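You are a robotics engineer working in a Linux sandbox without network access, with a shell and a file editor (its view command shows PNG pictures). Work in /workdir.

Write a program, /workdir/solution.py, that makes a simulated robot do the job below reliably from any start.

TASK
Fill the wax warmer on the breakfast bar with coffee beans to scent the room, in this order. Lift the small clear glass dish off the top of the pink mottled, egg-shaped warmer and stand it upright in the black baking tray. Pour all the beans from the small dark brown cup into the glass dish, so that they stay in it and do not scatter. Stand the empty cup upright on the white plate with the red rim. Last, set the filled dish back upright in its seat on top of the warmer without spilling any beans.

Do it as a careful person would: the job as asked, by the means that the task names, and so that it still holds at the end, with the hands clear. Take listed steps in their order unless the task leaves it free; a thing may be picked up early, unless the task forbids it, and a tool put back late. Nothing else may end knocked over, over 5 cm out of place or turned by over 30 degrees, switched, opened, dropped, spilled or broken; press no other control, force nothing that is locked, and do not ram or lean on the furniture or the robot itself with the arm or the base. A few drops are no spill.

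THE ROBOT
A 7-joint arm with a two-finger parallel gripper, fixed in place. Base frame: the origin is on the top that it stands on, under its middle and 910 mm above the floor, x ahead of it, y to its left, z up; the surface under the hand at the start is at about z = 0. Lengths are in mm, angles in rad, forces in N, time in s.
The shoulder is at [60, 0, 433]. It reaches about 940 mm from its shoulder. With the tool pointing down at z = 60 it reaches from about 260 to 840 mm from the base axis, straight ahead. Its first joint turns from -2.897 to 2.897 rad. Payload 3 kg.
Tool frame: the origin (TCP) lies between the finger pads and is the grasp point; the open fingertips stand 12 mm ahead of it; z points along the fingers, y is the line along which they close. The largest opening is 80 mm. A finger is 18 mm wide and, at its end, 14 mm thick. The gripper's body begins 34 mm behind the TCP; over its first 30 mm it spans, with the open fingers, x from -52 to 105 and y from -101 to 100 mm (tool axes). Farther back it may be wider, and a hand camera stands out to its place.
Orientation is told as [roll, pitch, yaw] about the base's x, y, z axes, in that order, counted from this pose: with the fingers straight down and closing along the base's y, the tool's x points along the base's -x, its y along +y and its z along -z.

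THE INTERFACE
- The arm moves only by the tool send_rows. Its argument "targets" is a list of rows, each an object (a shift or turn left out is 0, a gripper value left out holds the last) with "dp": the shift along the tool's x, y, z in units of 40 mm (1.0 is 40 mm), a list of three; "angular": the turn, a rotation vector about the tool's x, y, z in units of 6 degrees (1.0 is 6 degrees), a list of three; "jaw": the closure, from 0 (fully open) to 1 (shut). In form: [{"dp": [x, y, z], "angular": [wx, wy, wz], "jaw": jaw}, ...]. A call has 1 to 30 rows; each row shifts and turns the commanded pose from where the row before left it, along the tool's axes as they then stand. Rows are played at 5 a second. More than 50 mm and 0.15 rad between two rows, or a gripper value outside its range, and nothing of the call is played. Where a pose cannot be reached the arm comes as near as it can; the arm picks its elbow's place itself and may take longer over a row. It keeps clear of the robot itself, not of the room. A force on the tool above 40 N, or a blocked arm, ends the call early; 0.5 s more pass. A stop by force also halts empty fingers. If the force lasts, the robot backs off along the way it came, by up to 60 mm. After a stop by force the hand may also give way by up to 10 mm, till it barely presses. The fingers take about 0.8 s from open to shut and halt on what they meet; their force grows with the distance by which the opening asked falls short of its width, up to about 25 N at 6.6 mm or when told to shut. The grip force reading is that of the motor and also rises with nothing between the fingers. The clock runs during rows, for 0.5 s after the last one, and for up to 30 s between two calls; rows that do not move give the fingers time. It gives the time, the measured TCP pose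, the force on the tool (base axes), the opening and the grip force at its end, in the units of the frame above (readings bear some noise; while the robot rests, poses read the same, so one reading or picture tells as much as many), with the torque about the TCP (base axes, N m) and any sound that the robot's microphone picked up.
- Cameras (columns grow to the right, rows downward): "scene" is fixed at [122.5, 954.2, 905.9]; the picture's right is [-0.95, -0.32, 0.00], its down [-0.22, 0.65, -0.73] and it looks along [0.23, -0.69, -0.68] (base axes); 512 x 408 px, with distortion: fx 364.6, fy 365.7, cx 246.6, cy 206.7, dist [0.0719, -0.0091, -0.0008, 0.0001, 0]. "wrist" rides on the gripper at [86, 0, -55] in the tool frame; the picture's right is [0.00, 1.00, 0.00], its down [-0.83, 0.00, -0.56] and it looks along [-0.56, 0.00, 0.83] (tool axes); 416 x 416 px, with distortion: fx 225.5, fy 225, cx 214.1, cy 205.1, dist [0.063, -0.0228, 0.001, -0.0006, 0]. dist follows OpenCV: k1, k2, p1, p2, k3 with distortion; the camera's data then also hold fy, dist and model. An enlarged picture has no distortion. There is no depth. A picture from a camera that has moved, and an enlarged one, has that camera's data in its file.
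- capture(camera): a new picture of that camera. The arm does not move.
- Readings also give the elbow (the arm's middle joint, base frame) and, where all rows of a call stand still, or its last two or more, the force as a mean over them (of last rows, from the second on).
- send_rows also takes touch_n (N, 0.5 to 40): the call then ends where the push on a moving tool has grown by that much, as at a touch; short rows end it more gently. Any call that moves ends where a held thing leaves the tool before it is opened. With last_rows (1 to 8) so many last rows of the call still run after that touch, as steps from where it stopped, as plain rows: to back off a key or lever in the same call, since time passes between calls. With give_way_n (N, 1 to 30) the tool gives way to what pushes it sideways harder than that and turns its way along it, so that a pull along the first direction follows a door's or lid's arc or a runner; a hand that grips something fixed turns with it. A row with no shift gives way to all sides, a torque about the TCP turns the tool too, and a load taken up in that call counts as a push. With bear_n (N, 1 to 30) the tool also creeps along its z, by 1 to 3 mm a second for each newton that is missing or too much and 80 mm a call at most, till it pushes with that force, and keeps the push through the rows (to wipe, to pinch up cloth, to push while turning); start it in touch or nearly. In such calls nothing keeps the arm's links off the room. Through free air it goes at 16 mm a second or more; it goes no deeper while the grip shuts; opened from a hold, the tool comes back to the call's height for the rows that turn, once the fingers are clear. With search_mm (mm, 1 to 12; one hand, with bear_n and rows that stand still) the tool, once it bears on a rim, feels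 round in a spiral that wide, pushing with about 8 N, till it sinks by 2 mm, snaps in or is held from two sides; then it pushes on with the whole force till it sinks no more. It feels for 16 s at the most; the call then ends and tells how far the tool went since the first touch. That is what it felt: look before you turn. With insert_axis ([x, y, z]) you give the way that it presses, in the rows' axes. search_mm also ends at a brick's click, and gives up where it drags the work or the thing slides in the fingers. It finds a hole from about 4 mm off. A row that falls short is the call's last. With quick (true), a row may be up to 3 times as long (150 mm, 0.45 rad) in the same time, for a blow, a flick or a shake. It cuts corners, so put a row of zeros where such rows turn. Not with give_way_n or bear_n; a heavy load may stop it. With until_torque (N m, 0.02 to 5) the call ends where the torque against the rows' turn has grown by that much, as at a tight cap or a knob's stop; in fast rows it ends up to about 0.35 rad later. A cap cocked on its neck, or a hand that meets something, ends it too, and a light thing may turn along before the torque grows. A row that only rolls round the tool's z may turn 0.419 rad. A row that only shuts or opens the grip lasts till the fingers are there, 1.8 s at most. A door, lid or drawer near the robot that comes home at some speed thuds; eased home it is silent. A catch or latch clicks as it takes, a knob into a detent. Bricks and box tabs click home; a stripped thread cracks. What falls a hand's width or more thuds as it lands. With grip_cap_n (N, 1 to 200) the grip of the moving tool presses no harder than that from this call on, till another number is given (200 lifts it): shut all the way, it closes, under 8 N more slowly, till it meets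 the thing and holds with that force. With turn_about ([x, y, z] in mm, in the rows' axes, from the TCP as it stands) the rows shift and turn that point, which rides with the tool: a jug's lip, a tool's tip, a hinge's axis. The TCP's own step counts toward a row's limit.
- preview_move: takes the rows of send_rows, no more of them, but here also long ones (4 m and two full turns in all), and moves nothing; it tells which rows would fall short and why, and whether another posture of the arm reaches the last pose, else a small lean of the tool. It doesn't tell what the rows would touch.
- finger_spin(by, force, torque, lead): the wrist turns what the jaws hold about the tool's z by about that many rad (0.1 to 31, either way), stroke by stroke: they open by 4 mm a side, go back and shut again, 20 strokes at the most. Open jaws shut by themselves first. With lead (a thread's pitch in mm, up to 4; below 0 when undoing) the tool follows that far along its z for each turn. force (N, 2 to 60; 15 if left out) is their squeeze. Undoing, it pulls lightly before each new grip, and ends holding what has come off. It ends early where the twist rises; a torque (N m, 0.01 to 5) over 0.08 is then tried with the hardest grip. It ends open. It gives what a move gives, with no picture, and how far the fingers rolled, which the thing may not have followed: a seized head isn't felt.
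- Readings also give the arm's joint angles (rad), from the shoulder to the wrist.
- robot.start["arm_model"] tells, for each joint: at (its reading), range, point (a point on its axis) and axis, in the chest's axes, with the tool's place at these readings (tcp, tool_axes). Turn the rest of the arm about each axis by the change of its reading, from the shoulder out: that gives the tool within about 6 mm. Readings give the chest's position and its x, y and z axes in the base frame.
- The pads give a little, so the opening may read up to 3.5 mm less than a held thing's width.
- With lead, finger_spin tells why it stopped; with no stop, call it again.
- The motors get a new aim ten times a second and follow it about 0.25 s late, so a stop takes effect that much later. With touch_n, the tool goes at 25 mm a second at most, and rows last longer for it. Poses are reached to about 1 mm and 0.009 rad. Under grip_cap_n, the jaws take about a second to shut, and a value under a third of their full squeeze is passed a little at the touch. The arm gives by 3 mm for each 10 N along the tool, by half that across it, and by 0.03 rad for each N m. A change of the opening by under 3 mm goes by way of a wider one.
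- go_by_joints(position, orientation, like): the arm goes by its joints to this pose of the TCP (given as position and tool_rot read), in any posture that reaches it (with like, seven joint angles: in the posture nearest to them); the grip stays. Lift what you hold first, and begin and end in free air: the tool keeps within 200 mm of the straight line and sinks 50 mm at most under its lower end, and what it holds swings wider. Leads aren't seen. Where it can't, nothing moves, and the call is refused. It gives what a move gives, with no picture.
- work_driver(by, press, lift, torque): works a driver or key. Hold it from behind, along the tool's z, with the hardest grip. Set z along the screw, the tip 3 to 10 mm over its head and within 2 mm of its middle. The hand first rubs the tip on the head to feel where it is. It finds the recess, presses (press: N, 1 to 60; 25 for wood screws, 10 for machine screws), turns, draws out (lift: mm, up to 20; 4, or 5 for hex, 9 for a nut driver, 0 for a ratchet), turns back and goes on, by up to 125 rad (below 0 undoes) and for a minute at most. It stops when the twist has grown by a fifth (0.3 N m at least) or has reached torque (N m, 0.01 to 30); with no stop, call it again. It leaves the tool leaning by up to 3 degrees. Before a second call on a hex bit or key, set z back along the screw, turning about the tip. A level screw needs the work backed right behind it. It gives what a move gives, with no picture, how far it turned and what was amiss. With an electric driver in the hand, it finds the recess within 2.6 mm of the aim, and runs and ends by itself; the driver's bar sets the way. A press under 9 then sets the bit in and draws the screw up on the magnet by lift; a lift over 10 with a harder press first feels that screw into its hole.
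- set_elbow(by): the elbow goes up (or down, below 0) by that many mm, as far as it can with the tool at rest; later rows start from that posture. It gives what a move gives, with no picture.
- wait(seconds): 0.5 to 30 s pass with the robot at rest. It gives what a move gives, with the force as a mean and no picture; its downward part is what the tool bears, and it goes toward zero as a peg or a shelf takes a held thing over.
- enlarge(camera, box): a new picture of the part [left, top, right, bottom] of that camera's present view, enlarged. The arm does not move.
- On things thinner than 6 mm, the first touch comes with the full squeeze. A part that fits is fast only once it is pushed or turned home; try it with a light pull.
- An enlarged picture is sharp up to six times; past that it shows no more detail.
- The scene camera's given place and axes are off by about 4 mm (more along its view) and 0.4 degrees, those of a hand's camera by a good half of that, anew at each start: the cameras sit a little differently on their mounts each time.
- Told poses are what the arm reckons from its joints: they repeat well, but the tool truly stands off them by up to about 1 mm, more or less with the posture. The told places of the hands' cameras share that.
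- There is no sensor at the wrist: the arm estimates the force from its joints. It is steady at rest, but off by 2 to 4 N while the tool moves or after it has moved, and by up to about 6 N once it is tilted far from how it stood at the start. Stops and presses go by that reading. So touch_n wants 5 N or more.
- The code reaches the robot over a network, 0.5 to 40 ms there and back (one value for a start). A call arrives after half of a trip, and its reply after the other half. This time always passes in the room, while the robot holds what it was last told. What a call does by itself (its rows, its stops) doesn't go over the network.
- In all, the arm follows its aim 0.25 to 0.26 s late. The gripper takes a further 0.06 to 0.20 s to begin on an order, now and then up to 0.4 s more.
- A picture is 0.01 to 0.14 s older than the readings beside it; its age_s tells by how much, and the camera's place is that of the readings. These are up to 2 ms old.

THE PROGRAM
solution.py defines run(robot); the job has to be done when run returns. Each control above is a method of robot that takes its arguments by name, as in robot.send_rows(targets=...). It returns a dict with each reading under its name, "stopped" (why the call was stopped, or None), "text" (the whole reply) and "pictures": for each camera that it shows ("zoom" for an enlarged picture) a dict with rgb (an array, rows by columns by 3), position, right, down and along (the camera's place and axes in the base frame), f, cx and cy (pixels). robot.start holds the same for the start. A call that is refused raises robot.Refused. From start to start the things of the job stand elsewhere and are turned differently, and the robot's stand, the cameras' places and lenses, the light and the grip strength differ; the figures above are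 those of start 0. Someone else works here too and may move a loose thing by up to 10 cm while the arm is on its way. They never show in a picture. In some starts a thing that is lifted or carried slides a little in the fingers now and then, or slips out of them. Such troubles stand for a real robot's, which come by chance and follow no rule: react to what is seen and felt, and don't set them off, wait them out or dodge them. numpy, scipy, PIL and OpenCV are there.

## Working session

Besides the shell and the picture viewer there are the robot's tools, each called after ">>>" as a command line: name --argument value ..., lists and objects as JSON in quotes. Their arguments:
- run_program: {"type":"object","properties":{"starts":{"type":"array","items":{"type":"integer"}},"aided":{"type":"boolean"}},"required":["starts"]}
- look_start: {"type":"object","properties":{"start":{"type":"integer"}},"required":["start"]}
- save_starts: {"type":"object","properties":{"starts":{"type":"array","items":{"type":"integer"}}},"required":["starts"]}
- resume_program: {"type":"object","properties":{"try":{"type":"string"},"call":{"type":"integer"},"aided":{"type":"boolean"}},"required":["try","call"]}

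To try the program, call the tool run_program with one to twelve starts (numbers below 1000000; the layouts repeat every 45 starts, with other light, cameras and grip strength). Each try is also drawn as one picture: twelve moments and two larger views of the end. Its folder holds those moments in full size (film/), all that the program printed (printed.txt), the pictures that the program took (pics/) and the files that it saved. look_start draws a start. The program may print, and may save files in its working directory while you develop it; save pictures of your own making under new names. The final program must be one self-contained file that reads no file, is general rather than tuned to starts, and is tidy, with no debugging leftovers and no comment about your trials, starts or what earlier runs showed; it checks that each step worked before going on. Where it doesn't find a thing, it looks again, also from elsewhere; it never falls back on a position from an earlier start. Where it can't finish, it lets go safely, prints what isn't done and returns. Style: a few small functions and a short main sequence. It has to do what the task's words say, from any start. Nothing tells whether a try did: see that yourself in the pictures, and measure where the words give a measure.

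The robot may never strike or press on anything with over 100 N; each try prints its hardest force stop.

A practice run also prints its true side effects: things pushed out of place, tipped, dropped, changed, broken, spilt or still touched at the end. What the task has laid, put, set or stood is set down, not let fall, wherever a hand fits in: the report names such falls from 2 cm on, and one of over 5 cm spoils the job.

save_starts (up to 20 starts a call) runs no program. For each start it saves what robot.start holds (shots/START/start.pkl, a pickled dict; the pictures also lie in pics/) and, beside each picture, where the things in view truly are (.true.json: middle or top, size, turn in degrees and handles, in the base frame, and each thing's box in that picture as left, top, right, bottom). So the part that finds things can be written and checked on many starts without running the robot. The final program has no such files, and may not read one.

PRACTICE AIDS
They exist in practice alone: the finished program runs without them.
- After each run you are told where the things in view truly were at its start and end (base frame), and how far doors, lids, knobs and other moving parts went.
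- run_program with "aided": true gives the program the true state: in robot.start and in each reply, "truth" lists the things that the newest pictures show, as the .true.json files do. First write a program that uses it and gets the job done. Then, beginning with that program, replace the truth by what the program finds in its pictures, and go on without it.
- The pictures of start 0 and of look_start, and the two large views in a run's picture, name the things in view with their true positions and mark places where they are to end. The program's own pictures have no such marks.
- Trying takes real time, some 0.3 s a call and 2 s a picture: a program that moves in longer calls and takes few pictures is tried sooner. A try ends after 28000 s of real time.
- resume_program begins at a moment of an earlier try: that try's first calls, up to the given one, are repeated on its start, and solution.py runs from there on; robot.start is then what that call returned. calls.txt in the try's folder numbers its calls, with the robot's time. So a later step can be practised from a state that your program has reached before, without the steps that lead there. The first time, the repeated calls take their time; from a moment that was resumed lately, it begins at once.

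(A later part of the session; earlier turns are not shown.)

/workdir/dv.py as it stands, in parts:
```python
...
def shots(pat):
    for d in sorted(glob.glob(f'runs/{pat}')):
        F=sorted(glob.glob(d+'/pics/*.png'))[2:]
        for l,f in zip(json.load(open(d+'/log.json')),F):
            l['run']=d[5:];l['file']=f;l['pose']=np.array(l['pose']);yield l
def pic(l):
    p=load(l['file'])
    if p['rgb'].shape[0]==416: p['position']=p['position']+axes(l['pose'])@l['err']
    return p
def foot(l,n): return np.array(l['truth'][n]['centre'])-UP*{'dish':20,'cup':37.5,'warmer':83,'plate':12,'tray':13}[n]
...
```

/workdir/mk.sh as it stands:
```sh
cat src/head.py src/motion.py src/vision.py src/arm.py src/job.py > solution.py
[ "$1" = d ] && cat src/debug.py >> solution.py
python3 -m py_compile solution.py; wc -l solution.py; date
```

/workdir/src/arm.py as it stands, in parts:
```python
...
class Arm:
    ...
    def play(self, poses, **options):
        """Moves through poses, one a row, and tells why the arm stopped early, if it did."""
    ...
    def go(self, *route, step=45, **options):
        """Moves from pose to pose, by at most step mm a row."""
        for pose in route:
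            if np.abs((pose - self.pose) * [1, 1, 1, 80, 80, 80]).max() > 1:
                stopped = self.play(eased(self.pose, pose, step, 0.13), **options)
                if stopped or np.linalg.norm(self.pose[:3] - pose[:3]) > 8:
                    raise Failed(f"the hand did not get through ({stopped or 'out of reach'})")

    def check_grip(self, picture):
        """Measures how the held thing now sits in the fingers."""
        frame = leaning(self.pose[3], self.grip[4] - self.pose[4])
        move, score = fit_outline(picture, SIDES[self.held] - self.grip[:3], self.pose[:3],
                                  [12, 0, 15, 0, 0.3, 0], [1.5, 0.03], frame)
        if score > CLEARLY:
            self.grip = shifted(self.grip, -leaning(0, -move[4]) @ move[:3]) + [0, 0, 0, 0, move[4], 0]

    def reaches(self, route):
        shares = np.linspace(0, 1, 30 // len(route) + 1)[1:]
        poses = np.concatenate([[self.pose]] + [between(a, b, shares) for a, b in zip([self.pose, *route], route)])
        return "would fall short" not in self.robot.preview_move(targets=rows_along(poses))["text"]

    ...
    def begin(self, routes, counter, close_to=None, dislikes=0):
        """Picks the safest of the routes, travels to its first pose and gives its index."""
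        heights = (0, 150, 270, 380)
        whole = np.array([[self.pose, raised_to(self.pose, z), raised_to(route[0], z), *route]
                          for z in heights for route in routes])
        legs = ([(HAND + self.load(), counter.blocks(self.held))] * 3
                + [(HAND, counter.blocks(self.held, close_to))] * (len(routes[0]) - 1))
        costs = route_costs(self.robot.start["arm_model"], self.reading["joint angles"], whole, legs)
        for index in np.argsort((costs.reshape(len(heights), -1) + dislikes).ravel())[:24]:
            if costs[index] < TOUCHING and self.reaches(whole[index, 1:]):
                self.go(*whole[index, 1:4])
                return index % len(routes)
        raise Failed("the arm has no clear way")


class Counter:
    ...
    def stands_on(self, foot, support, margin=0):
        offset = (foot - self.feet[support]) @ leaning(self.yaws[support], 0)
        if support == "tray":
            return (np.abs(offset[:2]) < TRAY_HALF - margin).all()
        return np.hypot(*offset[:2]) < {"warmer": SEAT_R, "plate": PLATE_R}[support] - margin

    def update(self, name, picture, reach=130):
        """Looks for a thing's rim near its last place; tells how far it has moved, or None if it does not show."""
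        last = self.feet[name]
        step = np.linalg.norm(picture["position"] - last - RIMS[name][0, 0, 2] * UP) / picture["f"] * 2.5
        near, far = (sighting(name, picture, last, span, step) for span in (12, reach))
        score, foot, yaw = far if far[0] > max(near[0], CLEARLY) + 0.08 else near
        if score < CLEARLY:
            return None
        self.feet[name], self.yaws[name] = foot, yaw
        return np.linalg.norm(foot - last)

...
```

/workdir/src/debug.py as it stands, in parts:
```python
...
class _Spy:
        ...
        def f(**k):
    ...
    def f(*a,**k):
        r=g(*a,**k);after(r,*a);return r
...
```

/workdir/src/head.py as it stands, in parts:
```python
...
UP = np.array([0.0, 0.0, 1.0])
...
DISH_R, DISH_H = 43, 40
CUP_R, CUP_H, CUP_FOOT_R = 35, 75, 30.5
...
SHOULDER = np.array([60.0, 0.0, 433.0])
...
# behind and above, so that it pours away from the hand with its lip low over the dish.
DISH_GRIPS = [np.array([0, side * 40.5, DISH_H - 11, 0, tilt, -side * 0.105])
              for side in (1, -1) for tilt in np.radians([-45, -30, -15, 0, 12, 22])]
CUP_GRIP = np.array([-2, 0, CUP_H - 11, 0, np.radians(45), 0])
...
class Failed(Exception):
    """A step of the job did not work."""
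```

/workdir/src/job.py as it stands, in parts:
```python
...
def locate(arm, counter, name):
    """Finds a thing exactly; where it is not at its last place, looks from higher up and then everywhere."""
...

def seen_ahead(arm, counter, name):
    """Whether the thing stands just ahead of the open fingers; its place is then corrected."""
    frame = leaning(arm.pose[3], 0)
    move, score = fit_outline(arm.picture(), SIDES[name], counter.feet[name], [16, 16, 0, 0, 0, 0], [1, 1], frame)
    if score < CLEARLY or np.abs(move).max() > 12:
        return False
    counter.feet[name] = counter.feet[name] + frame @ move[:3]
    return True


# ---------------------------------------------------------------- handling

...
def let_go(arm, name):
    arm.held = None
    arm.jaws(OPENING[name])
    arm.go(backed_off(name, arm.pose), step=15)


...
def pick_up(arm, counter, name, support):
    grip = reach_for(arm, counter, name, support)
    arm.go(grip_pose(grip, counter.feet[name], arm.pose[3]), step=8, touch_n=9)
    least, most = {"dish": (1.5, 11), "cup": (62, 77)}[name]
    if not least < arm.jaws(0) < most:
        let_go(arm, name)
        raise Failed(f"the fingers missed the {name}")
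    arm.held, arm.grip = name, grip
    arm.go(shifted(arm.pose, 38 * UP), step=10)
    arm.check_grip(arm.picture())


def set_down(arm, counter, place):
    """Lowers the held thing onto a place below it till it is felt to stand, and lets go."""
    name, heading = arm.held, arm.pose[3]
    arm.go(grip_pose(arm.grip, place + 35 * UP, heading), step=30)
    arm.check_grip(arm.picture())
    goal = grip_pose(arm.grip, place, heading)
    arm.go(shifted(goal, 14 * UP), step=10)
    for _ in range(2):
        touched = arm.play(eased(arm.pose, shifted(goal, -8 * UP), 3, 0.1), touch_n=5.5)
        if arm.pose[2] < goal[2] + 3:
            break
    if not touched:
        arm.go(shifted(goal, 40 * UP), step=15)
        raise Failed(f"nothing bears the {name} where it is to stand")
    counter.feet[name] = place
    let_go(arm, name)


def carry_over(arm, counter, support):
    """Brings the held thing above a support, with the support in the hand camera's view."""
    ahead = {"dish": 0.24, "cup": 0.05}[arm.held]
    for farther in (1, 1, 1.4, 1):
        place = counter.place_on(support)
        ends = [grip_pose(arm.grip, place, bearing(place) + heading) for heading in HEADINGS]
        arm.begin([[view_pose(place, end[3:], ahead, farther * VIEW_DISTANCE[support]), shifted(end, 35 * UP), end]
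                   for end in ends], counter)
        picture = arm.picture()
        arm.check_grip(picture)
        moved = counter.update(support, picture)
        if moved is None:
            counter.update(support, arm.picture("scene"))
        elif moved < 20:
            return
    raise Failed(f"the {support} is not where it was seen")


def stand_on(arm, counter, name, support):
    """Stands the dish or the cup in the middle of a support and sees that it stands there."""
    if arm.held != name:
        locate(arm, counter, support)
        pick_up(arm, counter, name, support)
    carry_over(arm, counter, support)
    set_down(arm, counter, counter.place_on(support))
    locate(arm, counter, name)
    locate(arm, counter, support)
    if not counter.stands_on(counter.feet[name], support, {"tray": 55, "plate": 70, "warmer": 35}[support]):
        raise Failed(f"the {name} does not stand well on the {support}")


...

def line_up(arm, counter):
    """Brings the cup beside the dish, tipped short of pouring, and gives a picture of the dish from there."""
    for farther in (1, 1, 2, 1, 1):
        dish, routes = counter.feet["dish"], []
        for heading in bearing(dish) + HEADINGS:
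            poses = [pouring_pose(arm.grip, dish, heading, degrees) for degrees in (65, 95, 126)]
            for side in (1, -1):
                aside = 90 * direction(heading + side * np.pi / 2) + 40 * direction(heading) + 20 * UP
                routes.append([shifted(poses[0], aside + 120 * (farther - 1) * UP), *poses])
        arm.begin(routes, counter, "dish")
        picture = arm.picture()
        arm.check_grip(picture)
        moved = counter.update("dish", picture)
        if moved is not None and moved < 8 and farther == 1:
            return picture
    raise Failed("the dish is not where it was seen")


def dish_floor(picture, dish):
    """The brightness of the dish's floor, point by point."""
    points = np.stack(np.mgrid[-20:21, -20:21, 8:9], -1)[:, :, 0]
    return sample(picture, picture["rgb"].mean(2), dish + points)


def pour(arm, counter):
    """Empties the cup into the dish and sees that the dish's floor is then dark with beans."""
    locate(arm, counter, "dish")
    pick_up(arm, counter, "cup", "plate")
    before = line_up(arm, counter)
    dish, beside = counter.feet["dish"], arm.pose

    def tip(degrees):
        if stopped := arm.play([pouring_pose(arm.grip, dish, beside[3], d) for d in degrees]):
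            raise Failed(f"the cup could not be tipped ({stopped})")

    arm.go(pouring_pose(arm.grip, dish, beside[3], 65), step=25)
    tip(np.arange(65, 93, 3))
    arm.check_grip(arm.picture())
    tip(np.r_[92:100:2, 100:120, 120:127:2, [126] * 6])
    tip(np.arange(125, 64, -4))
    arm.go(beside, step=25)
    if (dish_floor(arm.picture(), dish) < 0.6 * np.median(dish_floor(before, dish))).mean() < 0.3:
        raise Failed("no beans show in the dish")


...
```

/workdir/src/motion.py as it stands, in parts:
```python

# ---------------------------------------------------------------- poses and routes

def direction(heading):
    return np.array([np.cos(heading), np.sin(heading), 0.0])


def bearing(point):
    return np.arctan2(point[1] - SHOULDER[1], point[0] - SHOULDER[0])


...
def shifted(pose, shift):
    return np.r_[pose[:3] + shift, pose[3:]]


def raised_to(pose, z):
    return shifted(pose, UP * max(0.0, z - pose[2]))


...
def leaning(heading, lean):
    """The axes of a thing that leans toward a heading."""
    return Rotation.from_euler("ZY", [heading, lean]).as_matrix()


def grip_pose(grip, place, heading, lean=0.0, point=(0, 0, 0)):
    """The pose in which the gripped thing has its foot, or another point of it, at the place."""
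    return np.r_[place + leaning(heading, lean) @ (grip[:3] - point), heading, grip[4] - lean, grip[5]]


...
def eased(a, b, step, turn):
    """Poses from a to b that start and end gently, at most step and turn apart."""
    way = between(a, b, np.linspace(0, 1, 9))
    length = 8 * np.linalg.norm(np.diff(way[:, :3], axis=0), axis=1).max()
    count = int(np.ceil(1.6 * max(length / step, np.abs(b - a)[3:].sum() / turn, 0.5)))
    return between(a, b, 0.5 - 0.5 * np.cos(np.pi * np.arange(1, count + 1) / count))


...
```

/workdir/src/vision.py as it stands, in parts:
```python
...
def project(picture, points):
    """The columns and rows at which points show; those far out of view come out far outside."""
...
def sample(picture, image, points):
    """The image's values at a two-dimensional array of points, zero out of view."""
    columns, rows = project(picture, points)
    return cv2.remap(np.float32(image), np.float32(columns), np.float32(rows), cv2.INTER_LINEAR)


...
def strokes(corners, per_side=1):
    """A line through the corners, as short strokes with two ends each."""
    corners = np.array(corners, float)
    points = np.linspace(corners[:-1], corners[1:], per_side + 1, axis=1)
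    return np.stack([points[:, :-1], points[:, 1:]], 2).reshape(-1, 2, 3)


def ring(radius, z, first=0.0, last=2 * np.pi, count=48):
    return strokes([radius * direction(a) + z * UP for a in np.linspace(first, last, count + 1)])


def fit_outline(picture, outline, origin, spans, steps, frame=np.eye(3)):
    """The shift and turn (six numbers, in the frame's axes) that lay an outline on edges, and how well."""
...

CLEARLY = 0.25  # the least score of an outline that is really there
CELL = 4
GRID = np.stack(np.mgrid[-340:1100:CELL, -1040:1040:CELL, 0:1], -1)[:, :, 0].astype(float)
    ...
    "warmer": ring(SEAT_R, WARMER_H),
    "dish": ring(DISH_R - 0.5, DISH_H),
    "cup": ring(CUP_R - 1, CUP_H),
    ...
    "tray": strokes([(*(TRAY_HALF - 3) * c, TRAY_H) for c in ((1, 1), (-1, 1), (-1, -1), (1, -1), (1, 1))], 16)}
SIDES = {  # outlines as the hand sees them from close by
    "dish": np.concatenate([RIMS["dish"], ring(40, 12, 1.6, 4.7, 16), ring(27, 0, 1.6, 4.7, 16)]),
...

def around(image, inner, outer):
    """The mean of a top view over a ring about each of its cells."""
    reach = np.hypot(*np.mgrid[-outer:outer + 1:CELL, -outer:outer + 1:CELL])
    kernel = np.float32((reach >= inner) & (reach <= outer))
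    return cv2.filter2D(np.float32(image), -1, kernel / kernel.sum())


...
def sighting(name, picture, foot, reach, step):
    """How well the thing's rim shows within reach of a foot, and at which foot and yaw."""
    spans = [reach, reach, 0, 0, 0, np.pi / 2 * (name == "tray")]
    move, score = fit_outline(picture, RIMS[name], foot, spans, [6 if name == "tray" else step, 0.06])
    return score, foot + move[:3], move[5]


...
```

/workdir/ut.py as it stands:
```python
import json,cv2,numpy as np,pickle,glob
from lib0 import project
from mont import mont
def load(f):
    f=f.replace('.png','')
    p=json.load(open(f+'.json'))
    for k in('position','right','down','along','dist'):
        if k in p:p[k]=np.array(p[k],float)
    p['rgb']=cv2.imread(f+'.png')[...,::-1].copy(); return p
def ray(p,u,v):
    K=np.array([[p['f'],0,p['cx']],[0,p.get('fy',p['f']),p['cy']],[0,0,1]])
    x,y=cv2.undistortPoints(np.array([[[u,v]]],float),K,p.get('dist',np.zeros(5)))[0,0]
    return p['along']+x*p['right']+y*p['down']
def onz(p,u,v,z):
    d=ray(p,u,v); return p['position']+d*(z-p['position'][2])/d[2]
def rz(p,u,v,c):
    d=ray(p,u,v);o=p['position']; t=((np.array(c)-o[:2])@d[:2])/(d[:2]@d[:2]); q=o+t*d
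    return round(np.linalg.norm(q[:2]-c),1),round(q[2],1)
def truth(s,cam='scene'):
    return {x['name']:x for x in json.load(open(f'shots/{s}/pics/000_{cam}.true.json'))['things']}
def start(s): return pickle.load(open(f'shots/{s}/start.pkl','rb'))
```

View /workdir/v/a.png

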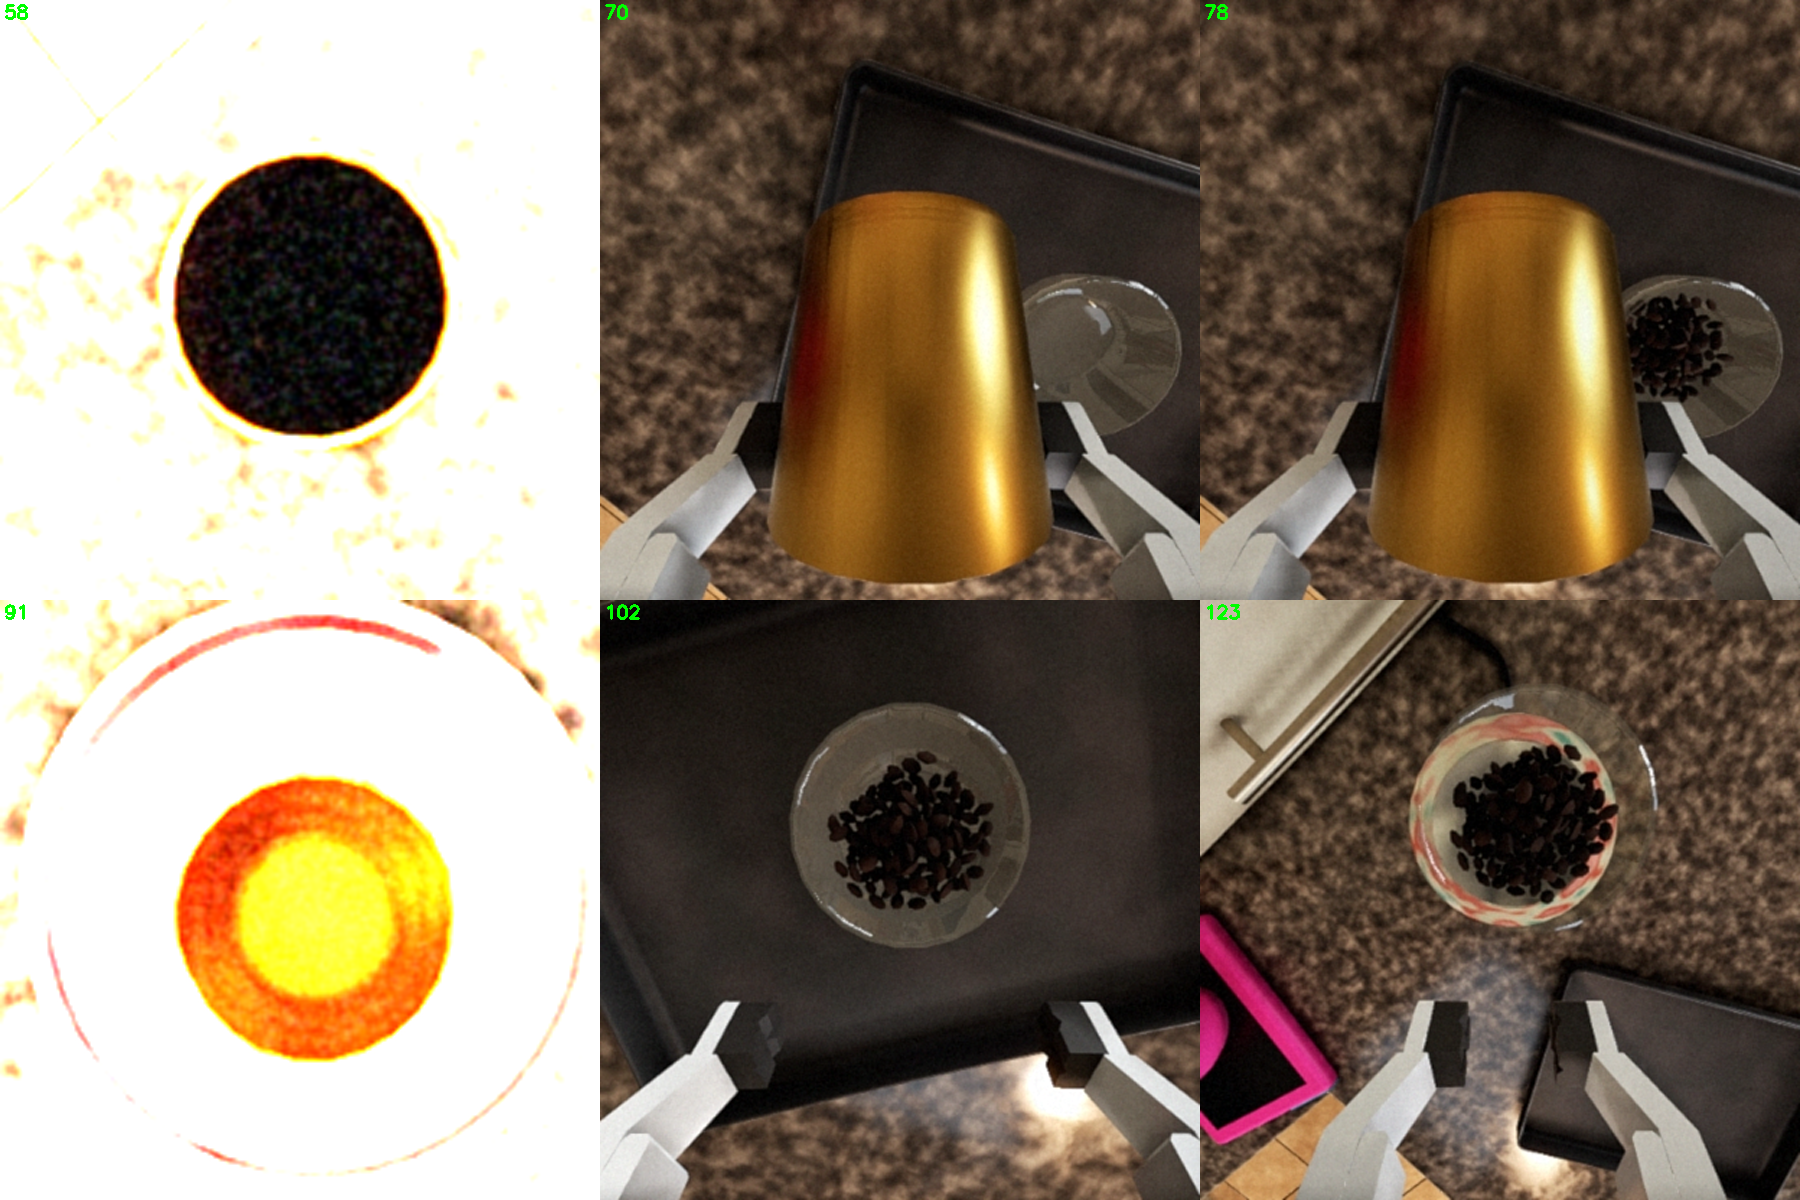

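```bash
cd /workdir && python3 - <<'E'
import re
def sub(f,a,b):
    s=open(f).read();assert s.count(a)==1,(f,a,s.count(a));open(f,'w').write(s.replace(a,b))
v='src/vision.py'
s=open(v).read()
i=s.index('SIDES = {');j=s.index('def around(')
s=s[:i]+'''PROFILES = {"dish": [(27, 0), (40, 12), (DISH_R, DISH_H)], "cup": [(CUP_FOOT_R, 0), (CUP_R, CUP_H)]}


def silhouette(name, picture, foot, frame):
    """The outline and the inner edge of the rim that the dish or the cup shows to a near camera."""
    points = np.concatenate([ring(radius, z, count=72)[:, 0] for radius, z in PROFILES[name]])
    pixels = np.float32(np.c_[project(picture, foot + points @ frame.T)])
    hull = points[cv2.convexHull(pixels, returnPoints=False)[:, 0]]
    edges = [strokes([a, b], int(np.linalg.norm(b - a) / 4) + 1) for a, b in zip(hull, np.roll(hull, 1, 0))]
    radius, height = PROFILES[name][-1]
    return np.concatenate(edges + [ring(radius - 2.7, height, np.pi / 2, 1.5 * np.pi, 36)] * (name == "dish"))


'''+s[j:]
s=s.replace('"dish": ring(DISH_R - 0.5, DISH_H),','"dish": ring(DISH_R - 0.5, DISH_H, count=120),')
open(v,'w').write(s)
sub('src/head.py','side * 40.5','side * 38.7')
E
cat > t2.py <<'E'
from dv import *
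import re,sys
for d in sorted(glob.glob('runs/00[78]_*')):
    txt=open(d+'/dbg.txt').read() if glob.glob(d+'/dbg.txt') else ''
    ah={int(n):k for k,n in re.findall(r'@ahead (\w+) pic (\d+)',txt)};gr={int(n):k for k,n in re.findall(r'@grip (\w+) pic (\d+)',txt)};up={int(n) for n in re.findall(r'@update dish pic (\d+)',txt)}
    if not txt: continue
    for l in shots(d[5:]):
        n=l['n'];pose=l['pose']
        if n in ah:
            k=ah[n];p=pic(l);f=foot(l,k);fr=leaning(pose[3],0)
            o=silhouette(k,p,f,fr);s=''
            for sp in (4,16):
                m,sc=fit_outline(p,o,f,[sp,sp,0,0,0,0],[1,1],fr);s+=f' | {sc:.2f} {np.round(m[:2],1)}'
            fs=[round(fit_outline(p,silhouette(k,p,f+fr@e,fr),f+fr@e,[4,4,0,0,0,0],[1,1],fr)[1],2) for e in np.array([[20,0,0],[-20,0,0],[0,20,0],[0,-20,0]])]
            print(l['run'],n,'ahead',k,s,'false',fs)
        if n in gr:
            k=gr[n];p=pic(l);g0=np.array(l['grip'])
            g=CUP_GRIP if k=='cup' else min(DISH_GRIPS,key=lambda g:np.abs(g-g0)[[1]].sum()+abs(g[4]-g0[4])*(1 if g[4]<=0 else 5))
            fr=leaning(pose[3],g[4]-pose[4]);o=silhouette(k,p,pose[:3]-fr@g[:3],fr)-g[:3]
            tr=(np.array(l['truth'][k]['centre'])-pose[:3])@fr-(UP*{'dish':20,'cup':37.5}[k]-g[:3])
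            m,sc=fit_outline(p,o,pose[:3],[12,0,21,0,.3*(k=='cup'),0],[1.5,.03],fr)
            print(l['run'],n,'grip',k,round(np.degrees(g[4])),'true',np.round(tr,1),f'| {sc:.2f} {np.round(m[:3],1)} {np.degrees(m[4]):.0f}')
        if n in up:
            p=pic(l);f=foot(l,'dish');step=np.linalg.norm(p["position"]-f-40*UP)/p["f"]*2.5
            a=sighting('dish',p,f,130,step)
            fs=max(sighting('dish',p,f+e,58,step)[0] for e in np.array([[70,50,0],[-70,-50,0],[-50,70,0],[50,-70,0]]))
            fl=sample(p,p['rgb'].mean(2),f+np.stack(np.mgrid[-20:21,-20:21,8:9],-1)[:,:,0]);wl=sample(p,p['rgb'].mean(2),f+ring(39,34))
            print(l['run'],n,'rim',round(f[2]),round(a[0],2),np.round(a[1]-f,1),'false',round(fs,2),'dark',round((fl<.6*np.median(wl)).mean(),2))
E
python3 t2.py | sort -k3,4 -s
```

```text
008_start0 62 ahead cup  | 0.52 [ 0.8 -1.4] | 0.52 [ 0.8 -1.4] false [np.float64(0.28), np.float64(0.23), np.float64(0.22), np.float64(0.15)]
008_start2 67 ahead cup  | 0.54 [ 3.9 -2.5] | 0.54 [ 3.9 -2.5] false [np.float64(0.38), np.float64(0.11), np.float64(0.12), np.float64(0.12)]
008_start0 31 ahead dish  | 0.30 [-0.6 -0.2] | 0.30 [-0.6 -0.2] false [np.float64(0.13), np.float64(0.14), np.float64(0.15), np.float64(0.1)]
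008_start0 106 ahead dish  | 0.59 [-0.1 -0.9] | 0.59 [-0.1 -0.9] false [np.float64(0.16), np.float64(0.1), np.float64(0.13), np.float64(0.1)]
008_start0 137 ahead dish  | 0.29 [-0.1  0.1] | 0.29 [-0.1  0.1] false [np.float64(0.09), np.float64(0.14), np.float64(0.12), np.float64(0.09)]
008_start0 167 ahead dish  | 0.27 [-1.2  0.9] | 0.27 [-1.2  0.9] false [np.float64(0.1), np.float64(0.12), np.float64(0.14), np.float64(0.09)]
008_start15 31 ahead dish  | 0.30 [1.6 2.1] | 0.30 [1.6 2.1] false [np.float64(0.14), np.float64(0.12), np.float64(0.15), np.float64(0.09)]
008_start2 33 ahead dish  | 0.32 [0.8 1.5] | 0.32 [0.8 1.5] false [np.float64(0.16), np.float64(0.12), np.float64(0.13), np.float64(0.2)]
008_start2 114 ahead dish  | 0.55 [-0.1  0.1] | 0.55 [-0.1  0.1] false [np.float64(0.1), np.float64(0.1), np.float64(0.06), np.float64(0.09)]
008_start2 149 ahead dish  | 0.54 [ 0.1 -0.2] | 0.54 [ 0.1 -0.2] false [np.float64(0.11), np.float64(0.13), np.float64(0.08), np.float64(0.07)]
008_start0 66 grip cup 45 true [-1.  -0.1  0.3] | 0.59 [0.  0.  1.7] -1
008_start0 70 grip cup 45 true [-1.4 -0.4  1.2] | 0.54 [-1.9  0.   0.6] -2
008_start0 73 grip cup 45 true [-2.6 -0.5  1. ] | 0.57 [-2.1  0.   0. ] -3
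008_start0 82 grip cup 45 true [-0.5  0.5  0.1] | 0.50 [-0.6  0.   1.7] -1
008_start0 84 grip cup 45 true [-0.5  0.8  0. ] | 0.61 [-0.8  0.   1.7] -2
008_start2 71 grip cup 45 true [-9.5 -0.2 -0.5] | 0.40 [-6.8  0.   1.5] 0
008_start2 75 grip cup 45 true [-9.8 -0.6  0.2] | 0.43 [-8.6  0.   1.1] -1
008_start2 78 grip cup 45 true [-10.3  -0.6  -0.4] | 0.43 [-9.   0.   1.1] -2
008_start2 88 grip cup 45 true [-9.7 -0.8 -0.2] | 0.40 [-8.2  0.   1.9] -2
008_start2 90 grip cup 45 true [-10.1   0.2   0. ] | 0.44 [-8.1  0.   1.5] -1
008_start0 35 grip dish 0 true [ 3.4 -0.2 -0.5] | 0.30 [ 2.2  0.  -1.1] 0
008_start0 39 grip dish 0 true [ 2.3  0.6 -0.3] | 0.31 [ 2.8  0.  -1.3] 0
008_start0 41 grip dish 0 true [ 2.3  0.3 -0.4] | 0.41 [ 2.6  0.  -1.3] 0
008_start0 110 grip dish 0 true [ 3.1  2.  -0.6] | 0.41 [ 4.1  0.  -1.5] 0
008_start0 114 grip dish 0 true [3.8 1.8 0.3] | 0.33 [ 4.5  0.  -1.1] 0
008_start0 116 grip dish 0 true [3.5 1.3 0.3] | 0.32 [ 4.5  0.  -1.5] 0
008_start0 141 grip dish 0 true [-0.6  0.2 -1.1] | 0.28 [-0.6  0.  -2.6] 0
008_start0 144 grip dish 0 true [-0.4 -0.5 -1.7] | 0.28 [-1.1  0.  -2.4] 0
008_start0 146 grip dish 0 true [-0.1 -0.6 -1.3] | 0.31 [-1.1  0.  -1.5] 0
008_start0 171 grip dish 0 true [ 4.  -0.2 -1.2] | 0.30 [ 3.8  0.  -2.1] 0
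008_start0 174 grip dish 0 true [ 4.4 -0.1 -0.4] | 0.28 [ 3.   0.  -1.5] 0
008_start0 176 grip dish 0 true [ 3.6 -0.6 -0.1] | 0.29 [ 3.   0.  -1.1] 0
008_start15 35 grip dish -30 true [-0.5  1.  -0.6] | 0.31 [ 1.7  0.  -4.1] 0
008_start15 40 grip dish -30 true [-1.5  0.5 -0.7] | 0.31 [ 0.9  0.  -5.4] 0
008_start15 42 grip dish -30 true [-0.4  0.8 -0.9] | 0.43 [ 0.4  0.  -5.1] 0
008_start2 37 grip dish -45 true [-2.8 -1.3  0.8] | 0.23 [-2.8  0.  -4.9] 0
008_start2 40 grip dish -45 true [-2.5 -1.3  0.9] | 0.21 [-4.7  0.  -2.2] 0
008_start2 42 grip dish -45 true [-2.6 -1.6  1.1] | 0.30 [-2.6  0.  -3.6] 0
008_start2 118 grip dish -45 true [-2.6 -1.  -0.4] | 0.39 [-2.4  0.  -2.6] 0
008_start2 123 grip dish -30 true [ 1.5 -1.3 -1.2] | 0.19 [-0.9  0.  -3.6] 0
008_start2 125 grip dish -30 true [ 1.1 -0.8 -1.1] | 0.16 [ 0.2  0.  -7.5] 0
008_start2 134 grip dish -30 true [ 0.9 -0.8 -1.1] | 0.25 [-0.4  0.  -4.3] 0
008_start2 153 grip dish -45 true [ -5.5  -0.1 -16.9] | 0.47 [ -5.8   0.  -18.6] 0
008_start2 158 grip dish -45 true [ -6.   -0.3 -19.3] | 0.19 [ -5.4   0.  -19.7] 0
008_start2 160 grip dish -45 true [ -6.4   0.  -18.6] | 0.22 [ -8.2   0.  -19.9] 0
008_start0 26 rim 165 0.29 [-0.5 -2.   0. ] false 0.26 dark 0.03
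008_start0 123 rim 165 0.34 [ 0.  -0.8  0. ] false 0.21 dark 1.0
008_start0 133 rim 165 0.37 [-0.8 -1.1  0. ] false 0.24 dark 1.0
008_start0 153 rim 165 0.31 [-0.2 -1.1  0. ] false 0.23 dark 1.0
008_start0 163 rim 165 0.27 [-1.1 -1.5  0. ] false 0.24 dark 1.0
008_start0 183 rim 165 0.32 [-0.3 -1.6  0. ] false 0.22 dark 1.0
008_start15 27 rim 165 0.32 [-3.3 -3.3  0. ] false 0.25 dark 0.02
008_start2 29 rim 165 0.46 [1.5 0.  0. ] false 0.22 dark 0.08
008_start2 170 rim 165 0.51 [ 0.8 -0.5  0. ] false 0.18 dark 0.99
008_start0 48 rim 4 0.74 [-0.2 -0.3  0. ] false 0.18 dark 0.0
008_start0 54 rim 4 0.75 [ 0.  -0.3  0. ] false 0.18 dark 0.0
008_start0 70 rim 4 0.45 [ 0.8 -0.5  0. ] false 0.27 dark 0.03
008_start0 102 rim 4 0.75 [ 0.  -0.7  0. ] false 0.16 dark 0.97
008_start15 50 rim 4 0.74 [-2.8  1.   0. ] false 0.17 dark 0.0
008_start15 57 rim 4 0.76 [-2.8  1.   0. ] false 0.19 dark 0.0
008_start15 66 rim 4 0.76 [-2.8  1.   0. ] false 0.21 dark 0.0
008_start15 76 rim 4 0.76 [-2.8  1.   0. ] false 0.2 dark 0.0
008_start15 86 rim 4 0.76 [-2.8  1.   0. ] false 0.21 dark 0.0
008_start2 49 rim 4 0.75 [1.8 0.  0. ] false 0.21 dark 0.0
008_start2 57 rim 4 0.76 [1.8 0.2 0. ] false 0.18 dark 0.0
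008_start2 75 rim 4 0.47 [2.5 1.5 0. ] false 0.19 dark 0.05
008_start2 110 rim 4 0.76 [ 1.6 -0.3  0. ] false 0.19 dark 0.94
008_start2 145 rim 4 0.76 [ 1.4 -0.8  0. ] false 0.21 dark 0.94
```

```bash
cd /workdir && cat > ed.py <<'E'
def sub(f,a,b):
    f='src/'+f+'.py';s=open(f).read();assert s.count(a)==1,(f,a,s.count(a));open(f,'w').write(s.replace(a,b))
def cut(f,a,b,new):
    f='src/'+f+'.py';s=open(f).read();i=s.index(a);j=s.index(b,i) if b else len(s);open(f,'w').write(s[:i]+new+s[j:])
E
python3 - <<'E'
from ed import *
sub('vision','CLEARLY = 0.25  # the least score of an outline that is really there\n',
 '# The least score of an outline that is really there; that of glass is faint.\nCLEARLY = {"dish": 0.2, "cup": 0.3, "plate": 0.27, "tray": 0.27, "warmer": 0.27}\n')
sub('motion','''def raised_to(pose, z):
    return shifted(pose, UP * max(0.0, z - pose[2]))
''','''def raised_to(pose, z, pull=0.0):
    """The pose lifted to at least z, and pulled by a share toward the middle of the arm's reach."""
    out = np.hypot(*(pose[:2] - SHOULDER[:2]))
    return shifted(pose, UP * max(0.0, z - pose[2]) + pull * (500 - out) * direction(bearing(pose)))
''')
cut('arm','    def check_grip','    def reaches','''    def check_grip(self, picture):
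        """Measures how the held thing now sits in the fingers; only the cup's lean can be told."""
        frame = leaning(self.pose[3], self.grip[4] - self.pose[4])
        outline = silhouette(self.held, picture, self.pose[:3] - frame @ self.grip[:3], frame) - self.grip[:3]
        spans = [12, 0, 21, 0, 0.3 * (self.held == "cup"), 0]
        move, score = fit_outline(picture, outline, self.pose[:3], spans, [1.5, 0.03], frame)
        if score > CLEARLY[self.held] + 0.005 * np.linalg.norm(move[:3]):
            self.grip = shifted(self.grip, -leaning(0, -move[4]) @ move[:3]) + [0, 0, 0, 0, move[4], 0]

''')
sub('arm','''        heights = (0, 150, 270, 380)
        whole = np.array([[self.pose, raised_to(self.pose, z), raised_to(route[0], z), *route]
                          for z in heights for route in routes])''','''        detours = [(0,), (150,), (270,), (380,), (300, 0.4)]
        whole = np.array([[self.pose, raised_to(self.pose, *detour), raised_to(route[0], *detour), *route]
                          for detour in detours for route in routes])''')
sub('arm','len(heights)','len(detours)')
sub('arm','''far if far[0] > max(near[0], CLEARLY) + 0.08 else near
        if score < CLEARLY:''','''far if far[0] > max(near[0] + 0.08, 0.32) else near
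        if score < CLEARLY[name]:''')
cut('job','def seen_ahead','# ------','''def seen_ahead(arm, counter, name):
    """Whether the thing stands just ahead of the open fingers; its place is then refined."""
    picture, foot, frame = arm.picture(), counter.feet[name], leaning(arm.pose[3], 0)
    move, score = fit_outline(picture, silhouette(name, picture, foot, frame), foot, [14, 14, 0, 0, 0, 0], [1, 1], frame)
    if score < CLEARLY[name] or np.abs(move).max() > 8:
        return False
    counter.feet[name] = foot + frame @ move[:3] / 2
    return True


''')
cut('job','    arm.go(shifted(arm.pose, 38 * UP), step=10)','def carry_over','''    arm.go(shifted(arm.pose, 38 * UP), step=10)
    arm.check_grip(arm.picture())
    if arm.grip[2] > grip[2] + 9:
        raise Failed(f"the {name} slid to the fingertips")


def set_down(arm, counter, place):
    """Lowers the held thing onto a place below it till it is felt to stand, and lets go."""
    name, heading = arm.held, arm.pose[3]
    arm.go(grip_pose(arm.grip, place + 35 * UP, heading), step=30)
    arm.check_grip(arm.picture())
    goal = grip_pose(arm.grip, place, heading)
    arm.go(shifted(goal, 24 * UP), step=10)
    for _ in range(3):
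        height = arm.pose[2]
        touched = arm.play(eased(arm.pose, shifted(goal, -12 * UP), 3, 0.1), touch_n=5.5)
        if not goal[2] + 3 < arm.pose[2] < height - 2:
            break
    if not touched:
        raise Failed(f"nothing bears the {name} where it is to stand")
    counter.feet[name] = place
    let_go(arm, name)


''')
sub('job','''    locate(arm, counter, support)
    if not counter.stands_on(counter.feet[name], support, {"tray": 55, "plate": 70, "warmer": 35}[support]):''','''    if support != "warmer":  # the seat is hidden now
        locate(arm, counter, support)
    if not counter.stands_on(counter.feet[name], support, {"tray": 55, "plate": 70, "warmer": 33}[support]):''')
cut('job','def dish_floor','def pour(','''def holds_beans(picture, dish):
    """Whether much of the dish's floor is darker than its wall."""
    grey, floor = picture["rgb"].mean(2), np.stack(np.mgrid[-20:21, -20:21, 8:9], -1)[:, :, 0]
    wall = np.median(sample(picture, grey, dish + ring(DISH_R - 4, DISH_H - 6)))
    return (sample(picture, grey, dish + floor) < 0.6 * wall).mean() > 0.3


''')
sub('job','''tipped short of pouring, and gives a picture of the dish from there."""''','''tipped short of pouring, and sees the dish from there."""''')
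sub('job','            return picture\n','            return\n')
sub('job','    before = line_up(arm, counter)','    line_up(arm, counter)')
sub('job','''    if (dish_floor(arm.picture(), dish) < 0.6 * np.median(dish_floor(before, dish))).mean() < 0.3:''','''    if not holds_beans(arm.picture(), dish):''')
E
sh mk.sh d
```

```text
785 solution.py
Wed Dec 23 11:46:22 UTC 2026
```

>>> run_program --starts '[15,7,32,21,19,9]' --aided true

```text
start 15: the program ran to its end; ended at 247 s after 146 calls; force stops 0; side effects: none; picture: runs/009_start15/film.png
truly, at the start (base frame, mm): wax dish middle [750.0, 552.0, 185.0], turned -45.0 degrees; baking tray middle [493.0, 344.0, 13.0], turned 54.0 degrees; coffee bean cup middle [897.0, 210.0, 38.0], turned -172.0 degrees; side plate middle [257.0, 139.0, 12.0], turned 103.0 degrees
truly, at the end (base frame, mm): wax dish middle [747.0, 551.0, 185.0], turned -106.0 degrees; baking tray middle [493.0, 344.0, 13.0], turned 54.0 degrees; coffee bean cup middle [249.0, 130.0, 47.0], turned 29.0 degrees; side plate middle [257.0, 139.0, 12.0], turned 103.0 degrees; wax warmer middle [750.0, 552.0, 83.0], turned -45.0 degrees; odds and ends drawer middle [940.0, 756.0, 64.0], slid to 0.0 (shut 0.0, open 220.0); hard earphone case middle [527.0, 859.0, 62.0], turned -25.0 degrees; pink tablet middle [513.0, 845.0, 11.0], turned -57.0 degrees
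truly, parts that move: odds and ends drawer slides from 0 (shut) to 220 (open) mm: 0 at the start, 0 to 0 on the way, 0 at the end; wax warmer button slides from 0 (shut) to 3 (open) mm: -0 at the start, -0 to -0 on the way, -0 at the end
Done: the filled dish sits on the warmer and the empty cup stands on the plate.

start 7: the program ran to its end; ended at 284 s after 147 calls; force stops 0; side effects: none; picture: runs/009_start7/film.png
truly, at the start (base frame, mm): wax dish middle [190.0, 770.0, 185.0], turned 0.0 degrees; baking tray middle [25.0, 313.0, 13.0], turned -85.0 degrees; coffee bean cup middle [434.0, 463.0, 38.0], turned -168.0 degrees; side plate middle [286.0, 41.0, 12.0], turned -67.0 degrees
truly, at the end (base frame, mm): wax dish middle [192.0, 770.0, 185.0], turned 30.0 degrees; baking tray middle [25.0, 313.0, 13.0], turned -85.0 degrees; coffee bean cup middle [287.0, 41.0, 47.0], turned 43.0 degrees; side plate middle [286.0, 41.0, 12.0], turned -67.0 degrees; wax warmer middle [190.0, 770.0, 83.0], turned 0.0 degrees; odds and ends drawer middle [180.0, 1049.0, 64.0], slid to 0.0 (shut 0.0, open 220.0); tumbler middle [11.0, 1076.0, 216.0], turned 19.0 degrees; tumbler middle [160.0, 1119.0, 216.0], turned 0.0 degrees; hard earphone case middle [-185.0, 830.0, 62.0], turned 20.0 degrees; pink tablet middle [-185.0, 810.0, 11.0], turned -12.0 degrees; wax warmer cord middle [321.0, 1083.0, 7.0]
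truly, parts that move: odds and ends drawer slides from 0 (shut) to 220 (open) mm: 0 at the start, 0 to 0 on the way, 0 at the end; wax warmer button slides from 0 (shut) to 3 (open) mm: -0 at the start, -0 to -0 on the way, -0 at the end
Done: the filled dish sits on the warmer and the empty cup stands on the plate.

start 32: the program ran to its end; ended at 247 s after 138 calls; force stops 0; side effects: none; picture: runs/009_start32/film.png
truly, at the start (base frame, mm): wax dish middle [643.0, 375.0, 185.0], turned -45.0 degrees; baking tray middle [222.0, 218.0, 13.0], turned -64.0 degrees; coffee bean cup middle [551.0, 49.0, 38.0], turned -130.0 degrees; side plate middle [135.0, -240.0, 12.0], turned -127.0 degrees
truly, at the end (base frame, mm): wax dish middle [643.0, 375.0, 185.0], turned -50.0 degrees; baking tray middle [222.0, 218.0, 13.0], turned -64.0 degrees; coffee bean cup middle [135.0, -242.0, 47.0], turned -102.0 degrees; side plate middle [135.0, -240.0, 12.0], turned -127.0 degrees; wax warmer middle [643.0, 375.0, 83.0], turned -45.0 degrees; odds and ends drawer middle [834.0, 580.0, 64.0], slid to 0.0 (shut 0.0, open 220.0); tumbler middle [733.0, 718.0, 216.0], turned -26.0 degrees; wax warmer cord middle [958.0, 504.0, 7.0]
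truly, parts that move: wax warmer button slides from 0 (shut) to 3 (open) mm: -0 at the start, -0 to -0 on the way, -0 at the end; odds and ends drawer slides from 0 (shut) to 220 (open) mm: 0 at the start, 0 to 0 on the way, 0 at the end
Done: the filled dish sits on the warmer and the empty cup stands on the plate.

start 21: the program ran to its end; ended at 173 s after 100 calls; force stops 0; side effects: none; picture: runs/009_start21/film.png
truly, at the start (base frame, mm): wax dish middle [834.0, -467.0, 185.0], turned -135.0 degrees; baking tray middle [648.0, -237.0, 13.0], turned -13.0 degrees; coffee bean cup middle [388.0, -471.0, 38.0], turned -179.0 degrees; side plate middle [302.0, 67.0, 12.0], turned 97.0 degrees
truly, at the end (base frame, mm): wax dish middle [647.0, -237.0, 24.0], turned -165.0 degrees; baking tray middle [648.0, -237.0, 13.0], turned -13.0 degrees; coffee bean cup middle [303.0, 69.0, 47.0], turned -5.0 degrees; side plate middle [302.0, 67.0, 12.0], turned 97.0 degrees
truly, parts that move: odds and ends drawer slides from 0 (shut) to 220 (open) mm: 0 at the start, 0 to 0 on the way, 0 at the end; wax warmer button slides from 0 (shut) to 3 (open) mm: -0 at the start, -0 to -0 on the way, -0 at the end
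Trouble: the arm has no clear way.
Trouble: the arm has no clear way.
Trouble: the arm has no clear way.
Trouble: the arm has no clear way.
Not done: set the dish back on the warmer.

start 19: the program ran to its end; ended at 289 s after 169 calls; force stops 0; side effects: none; picture: runs/009_start19/film.png
truly, at the start (base frame, mm): wax dish middle [210.0, -870.0, 185.0], turned 180.0 degrees; baking tray middle [115.0, -491.0, 13.0], turned -179.0 degrees; coffee bean cup middle [14.0, -748.0, 38.0], turned 46.0 degrees; side plate middle [265.0, -127.0, 12.0], turned -16.0 degrees
truly, at the end (base frame, mm): wax dish middle [211.0, -871.0, 185.0], turned 141.0 degrees; baking tray middle [115.0, -491.0, 13.0], turned -179.0 degrees; coffee bean cup middle [266.0, -126.0, 47.0], turned -138.0 degrees; side plate middle [265.0, -127.0, 12.0], turned -16.0 degrees; wax warmer middle [210.0, -870.0, 83.0], turned 180.0 degrees; odds and ends drawer middle [220.0, -1149.0, 64.0], slid to 0.0 (shut 0.0, open 220.0); pink tablet middle [585.0, -910.0, 11.0], turned 168.0 degrees
truly, parts that move: odds and ends drawer slides from 0 (shut) to 220 (open) mm: 0 at the start, 0 to 0 on the way, 0 at the end; wax warmer button slides from 0 (shut) to 3 (open) mm: -0 at the start, -0 to -0 on the way, -0 at the end; glazed cupboard door turns from 0 (shut) to 100 (open) degrees: 0 at the start, 0 to 0 on the way, 0 at the end
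Trouble: the dish does not stand well on the warmer.
Done: the filled dish sits on the warmer and the empty cup stands on the plate.

start 9: the program ran to its end; ended at 189 s after 106 calls; force stops 0; side effects: none; picture: runs/009_start9/film.png
truly, at the start (base frame, mm): wax dish middle [260.0, -820.0, 185.0], turned 180.0 degrees; baking tray middle [352.0, -406.0, 13.0], turned 140.0 degrees; coffee bean cup middle [-4.0, -510.0, 38.0], turned 172.0 degrees; side plate middle [273.0, -2.0, 12.0], turned 113.0 degrees
truly, at the end (base frame, mm): wax dish middle [299.0, -384.0, 24.0], turned 163.0 degrees; baking tray middle [352.0, -406.0, 13.0], turned 140.0 degrees; coffee bean cup middle [274.0, -4.0, 47.0], turned -17.0 degrees; side plate middle [273.0, -2.0, 12.0], turned 113.0 degrees
truly, parts that move: odds and ends drawer slides from 0 (shut) to 220 (open) mm: 0 at the start, 0 to 0 on the way, 0 at the end; wax warmer button slides from 0 (shut) to 3 (open) mm: -0 at the start, -0 to -0 on the way, -0 at the end
Trouble: the arm has no clear way.
Trouble: the arm has no clear way.
Trouble: the arm has no clear way.
Trouble: the arm has no clear way.
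Not done: set the dish back on the warmer.
```

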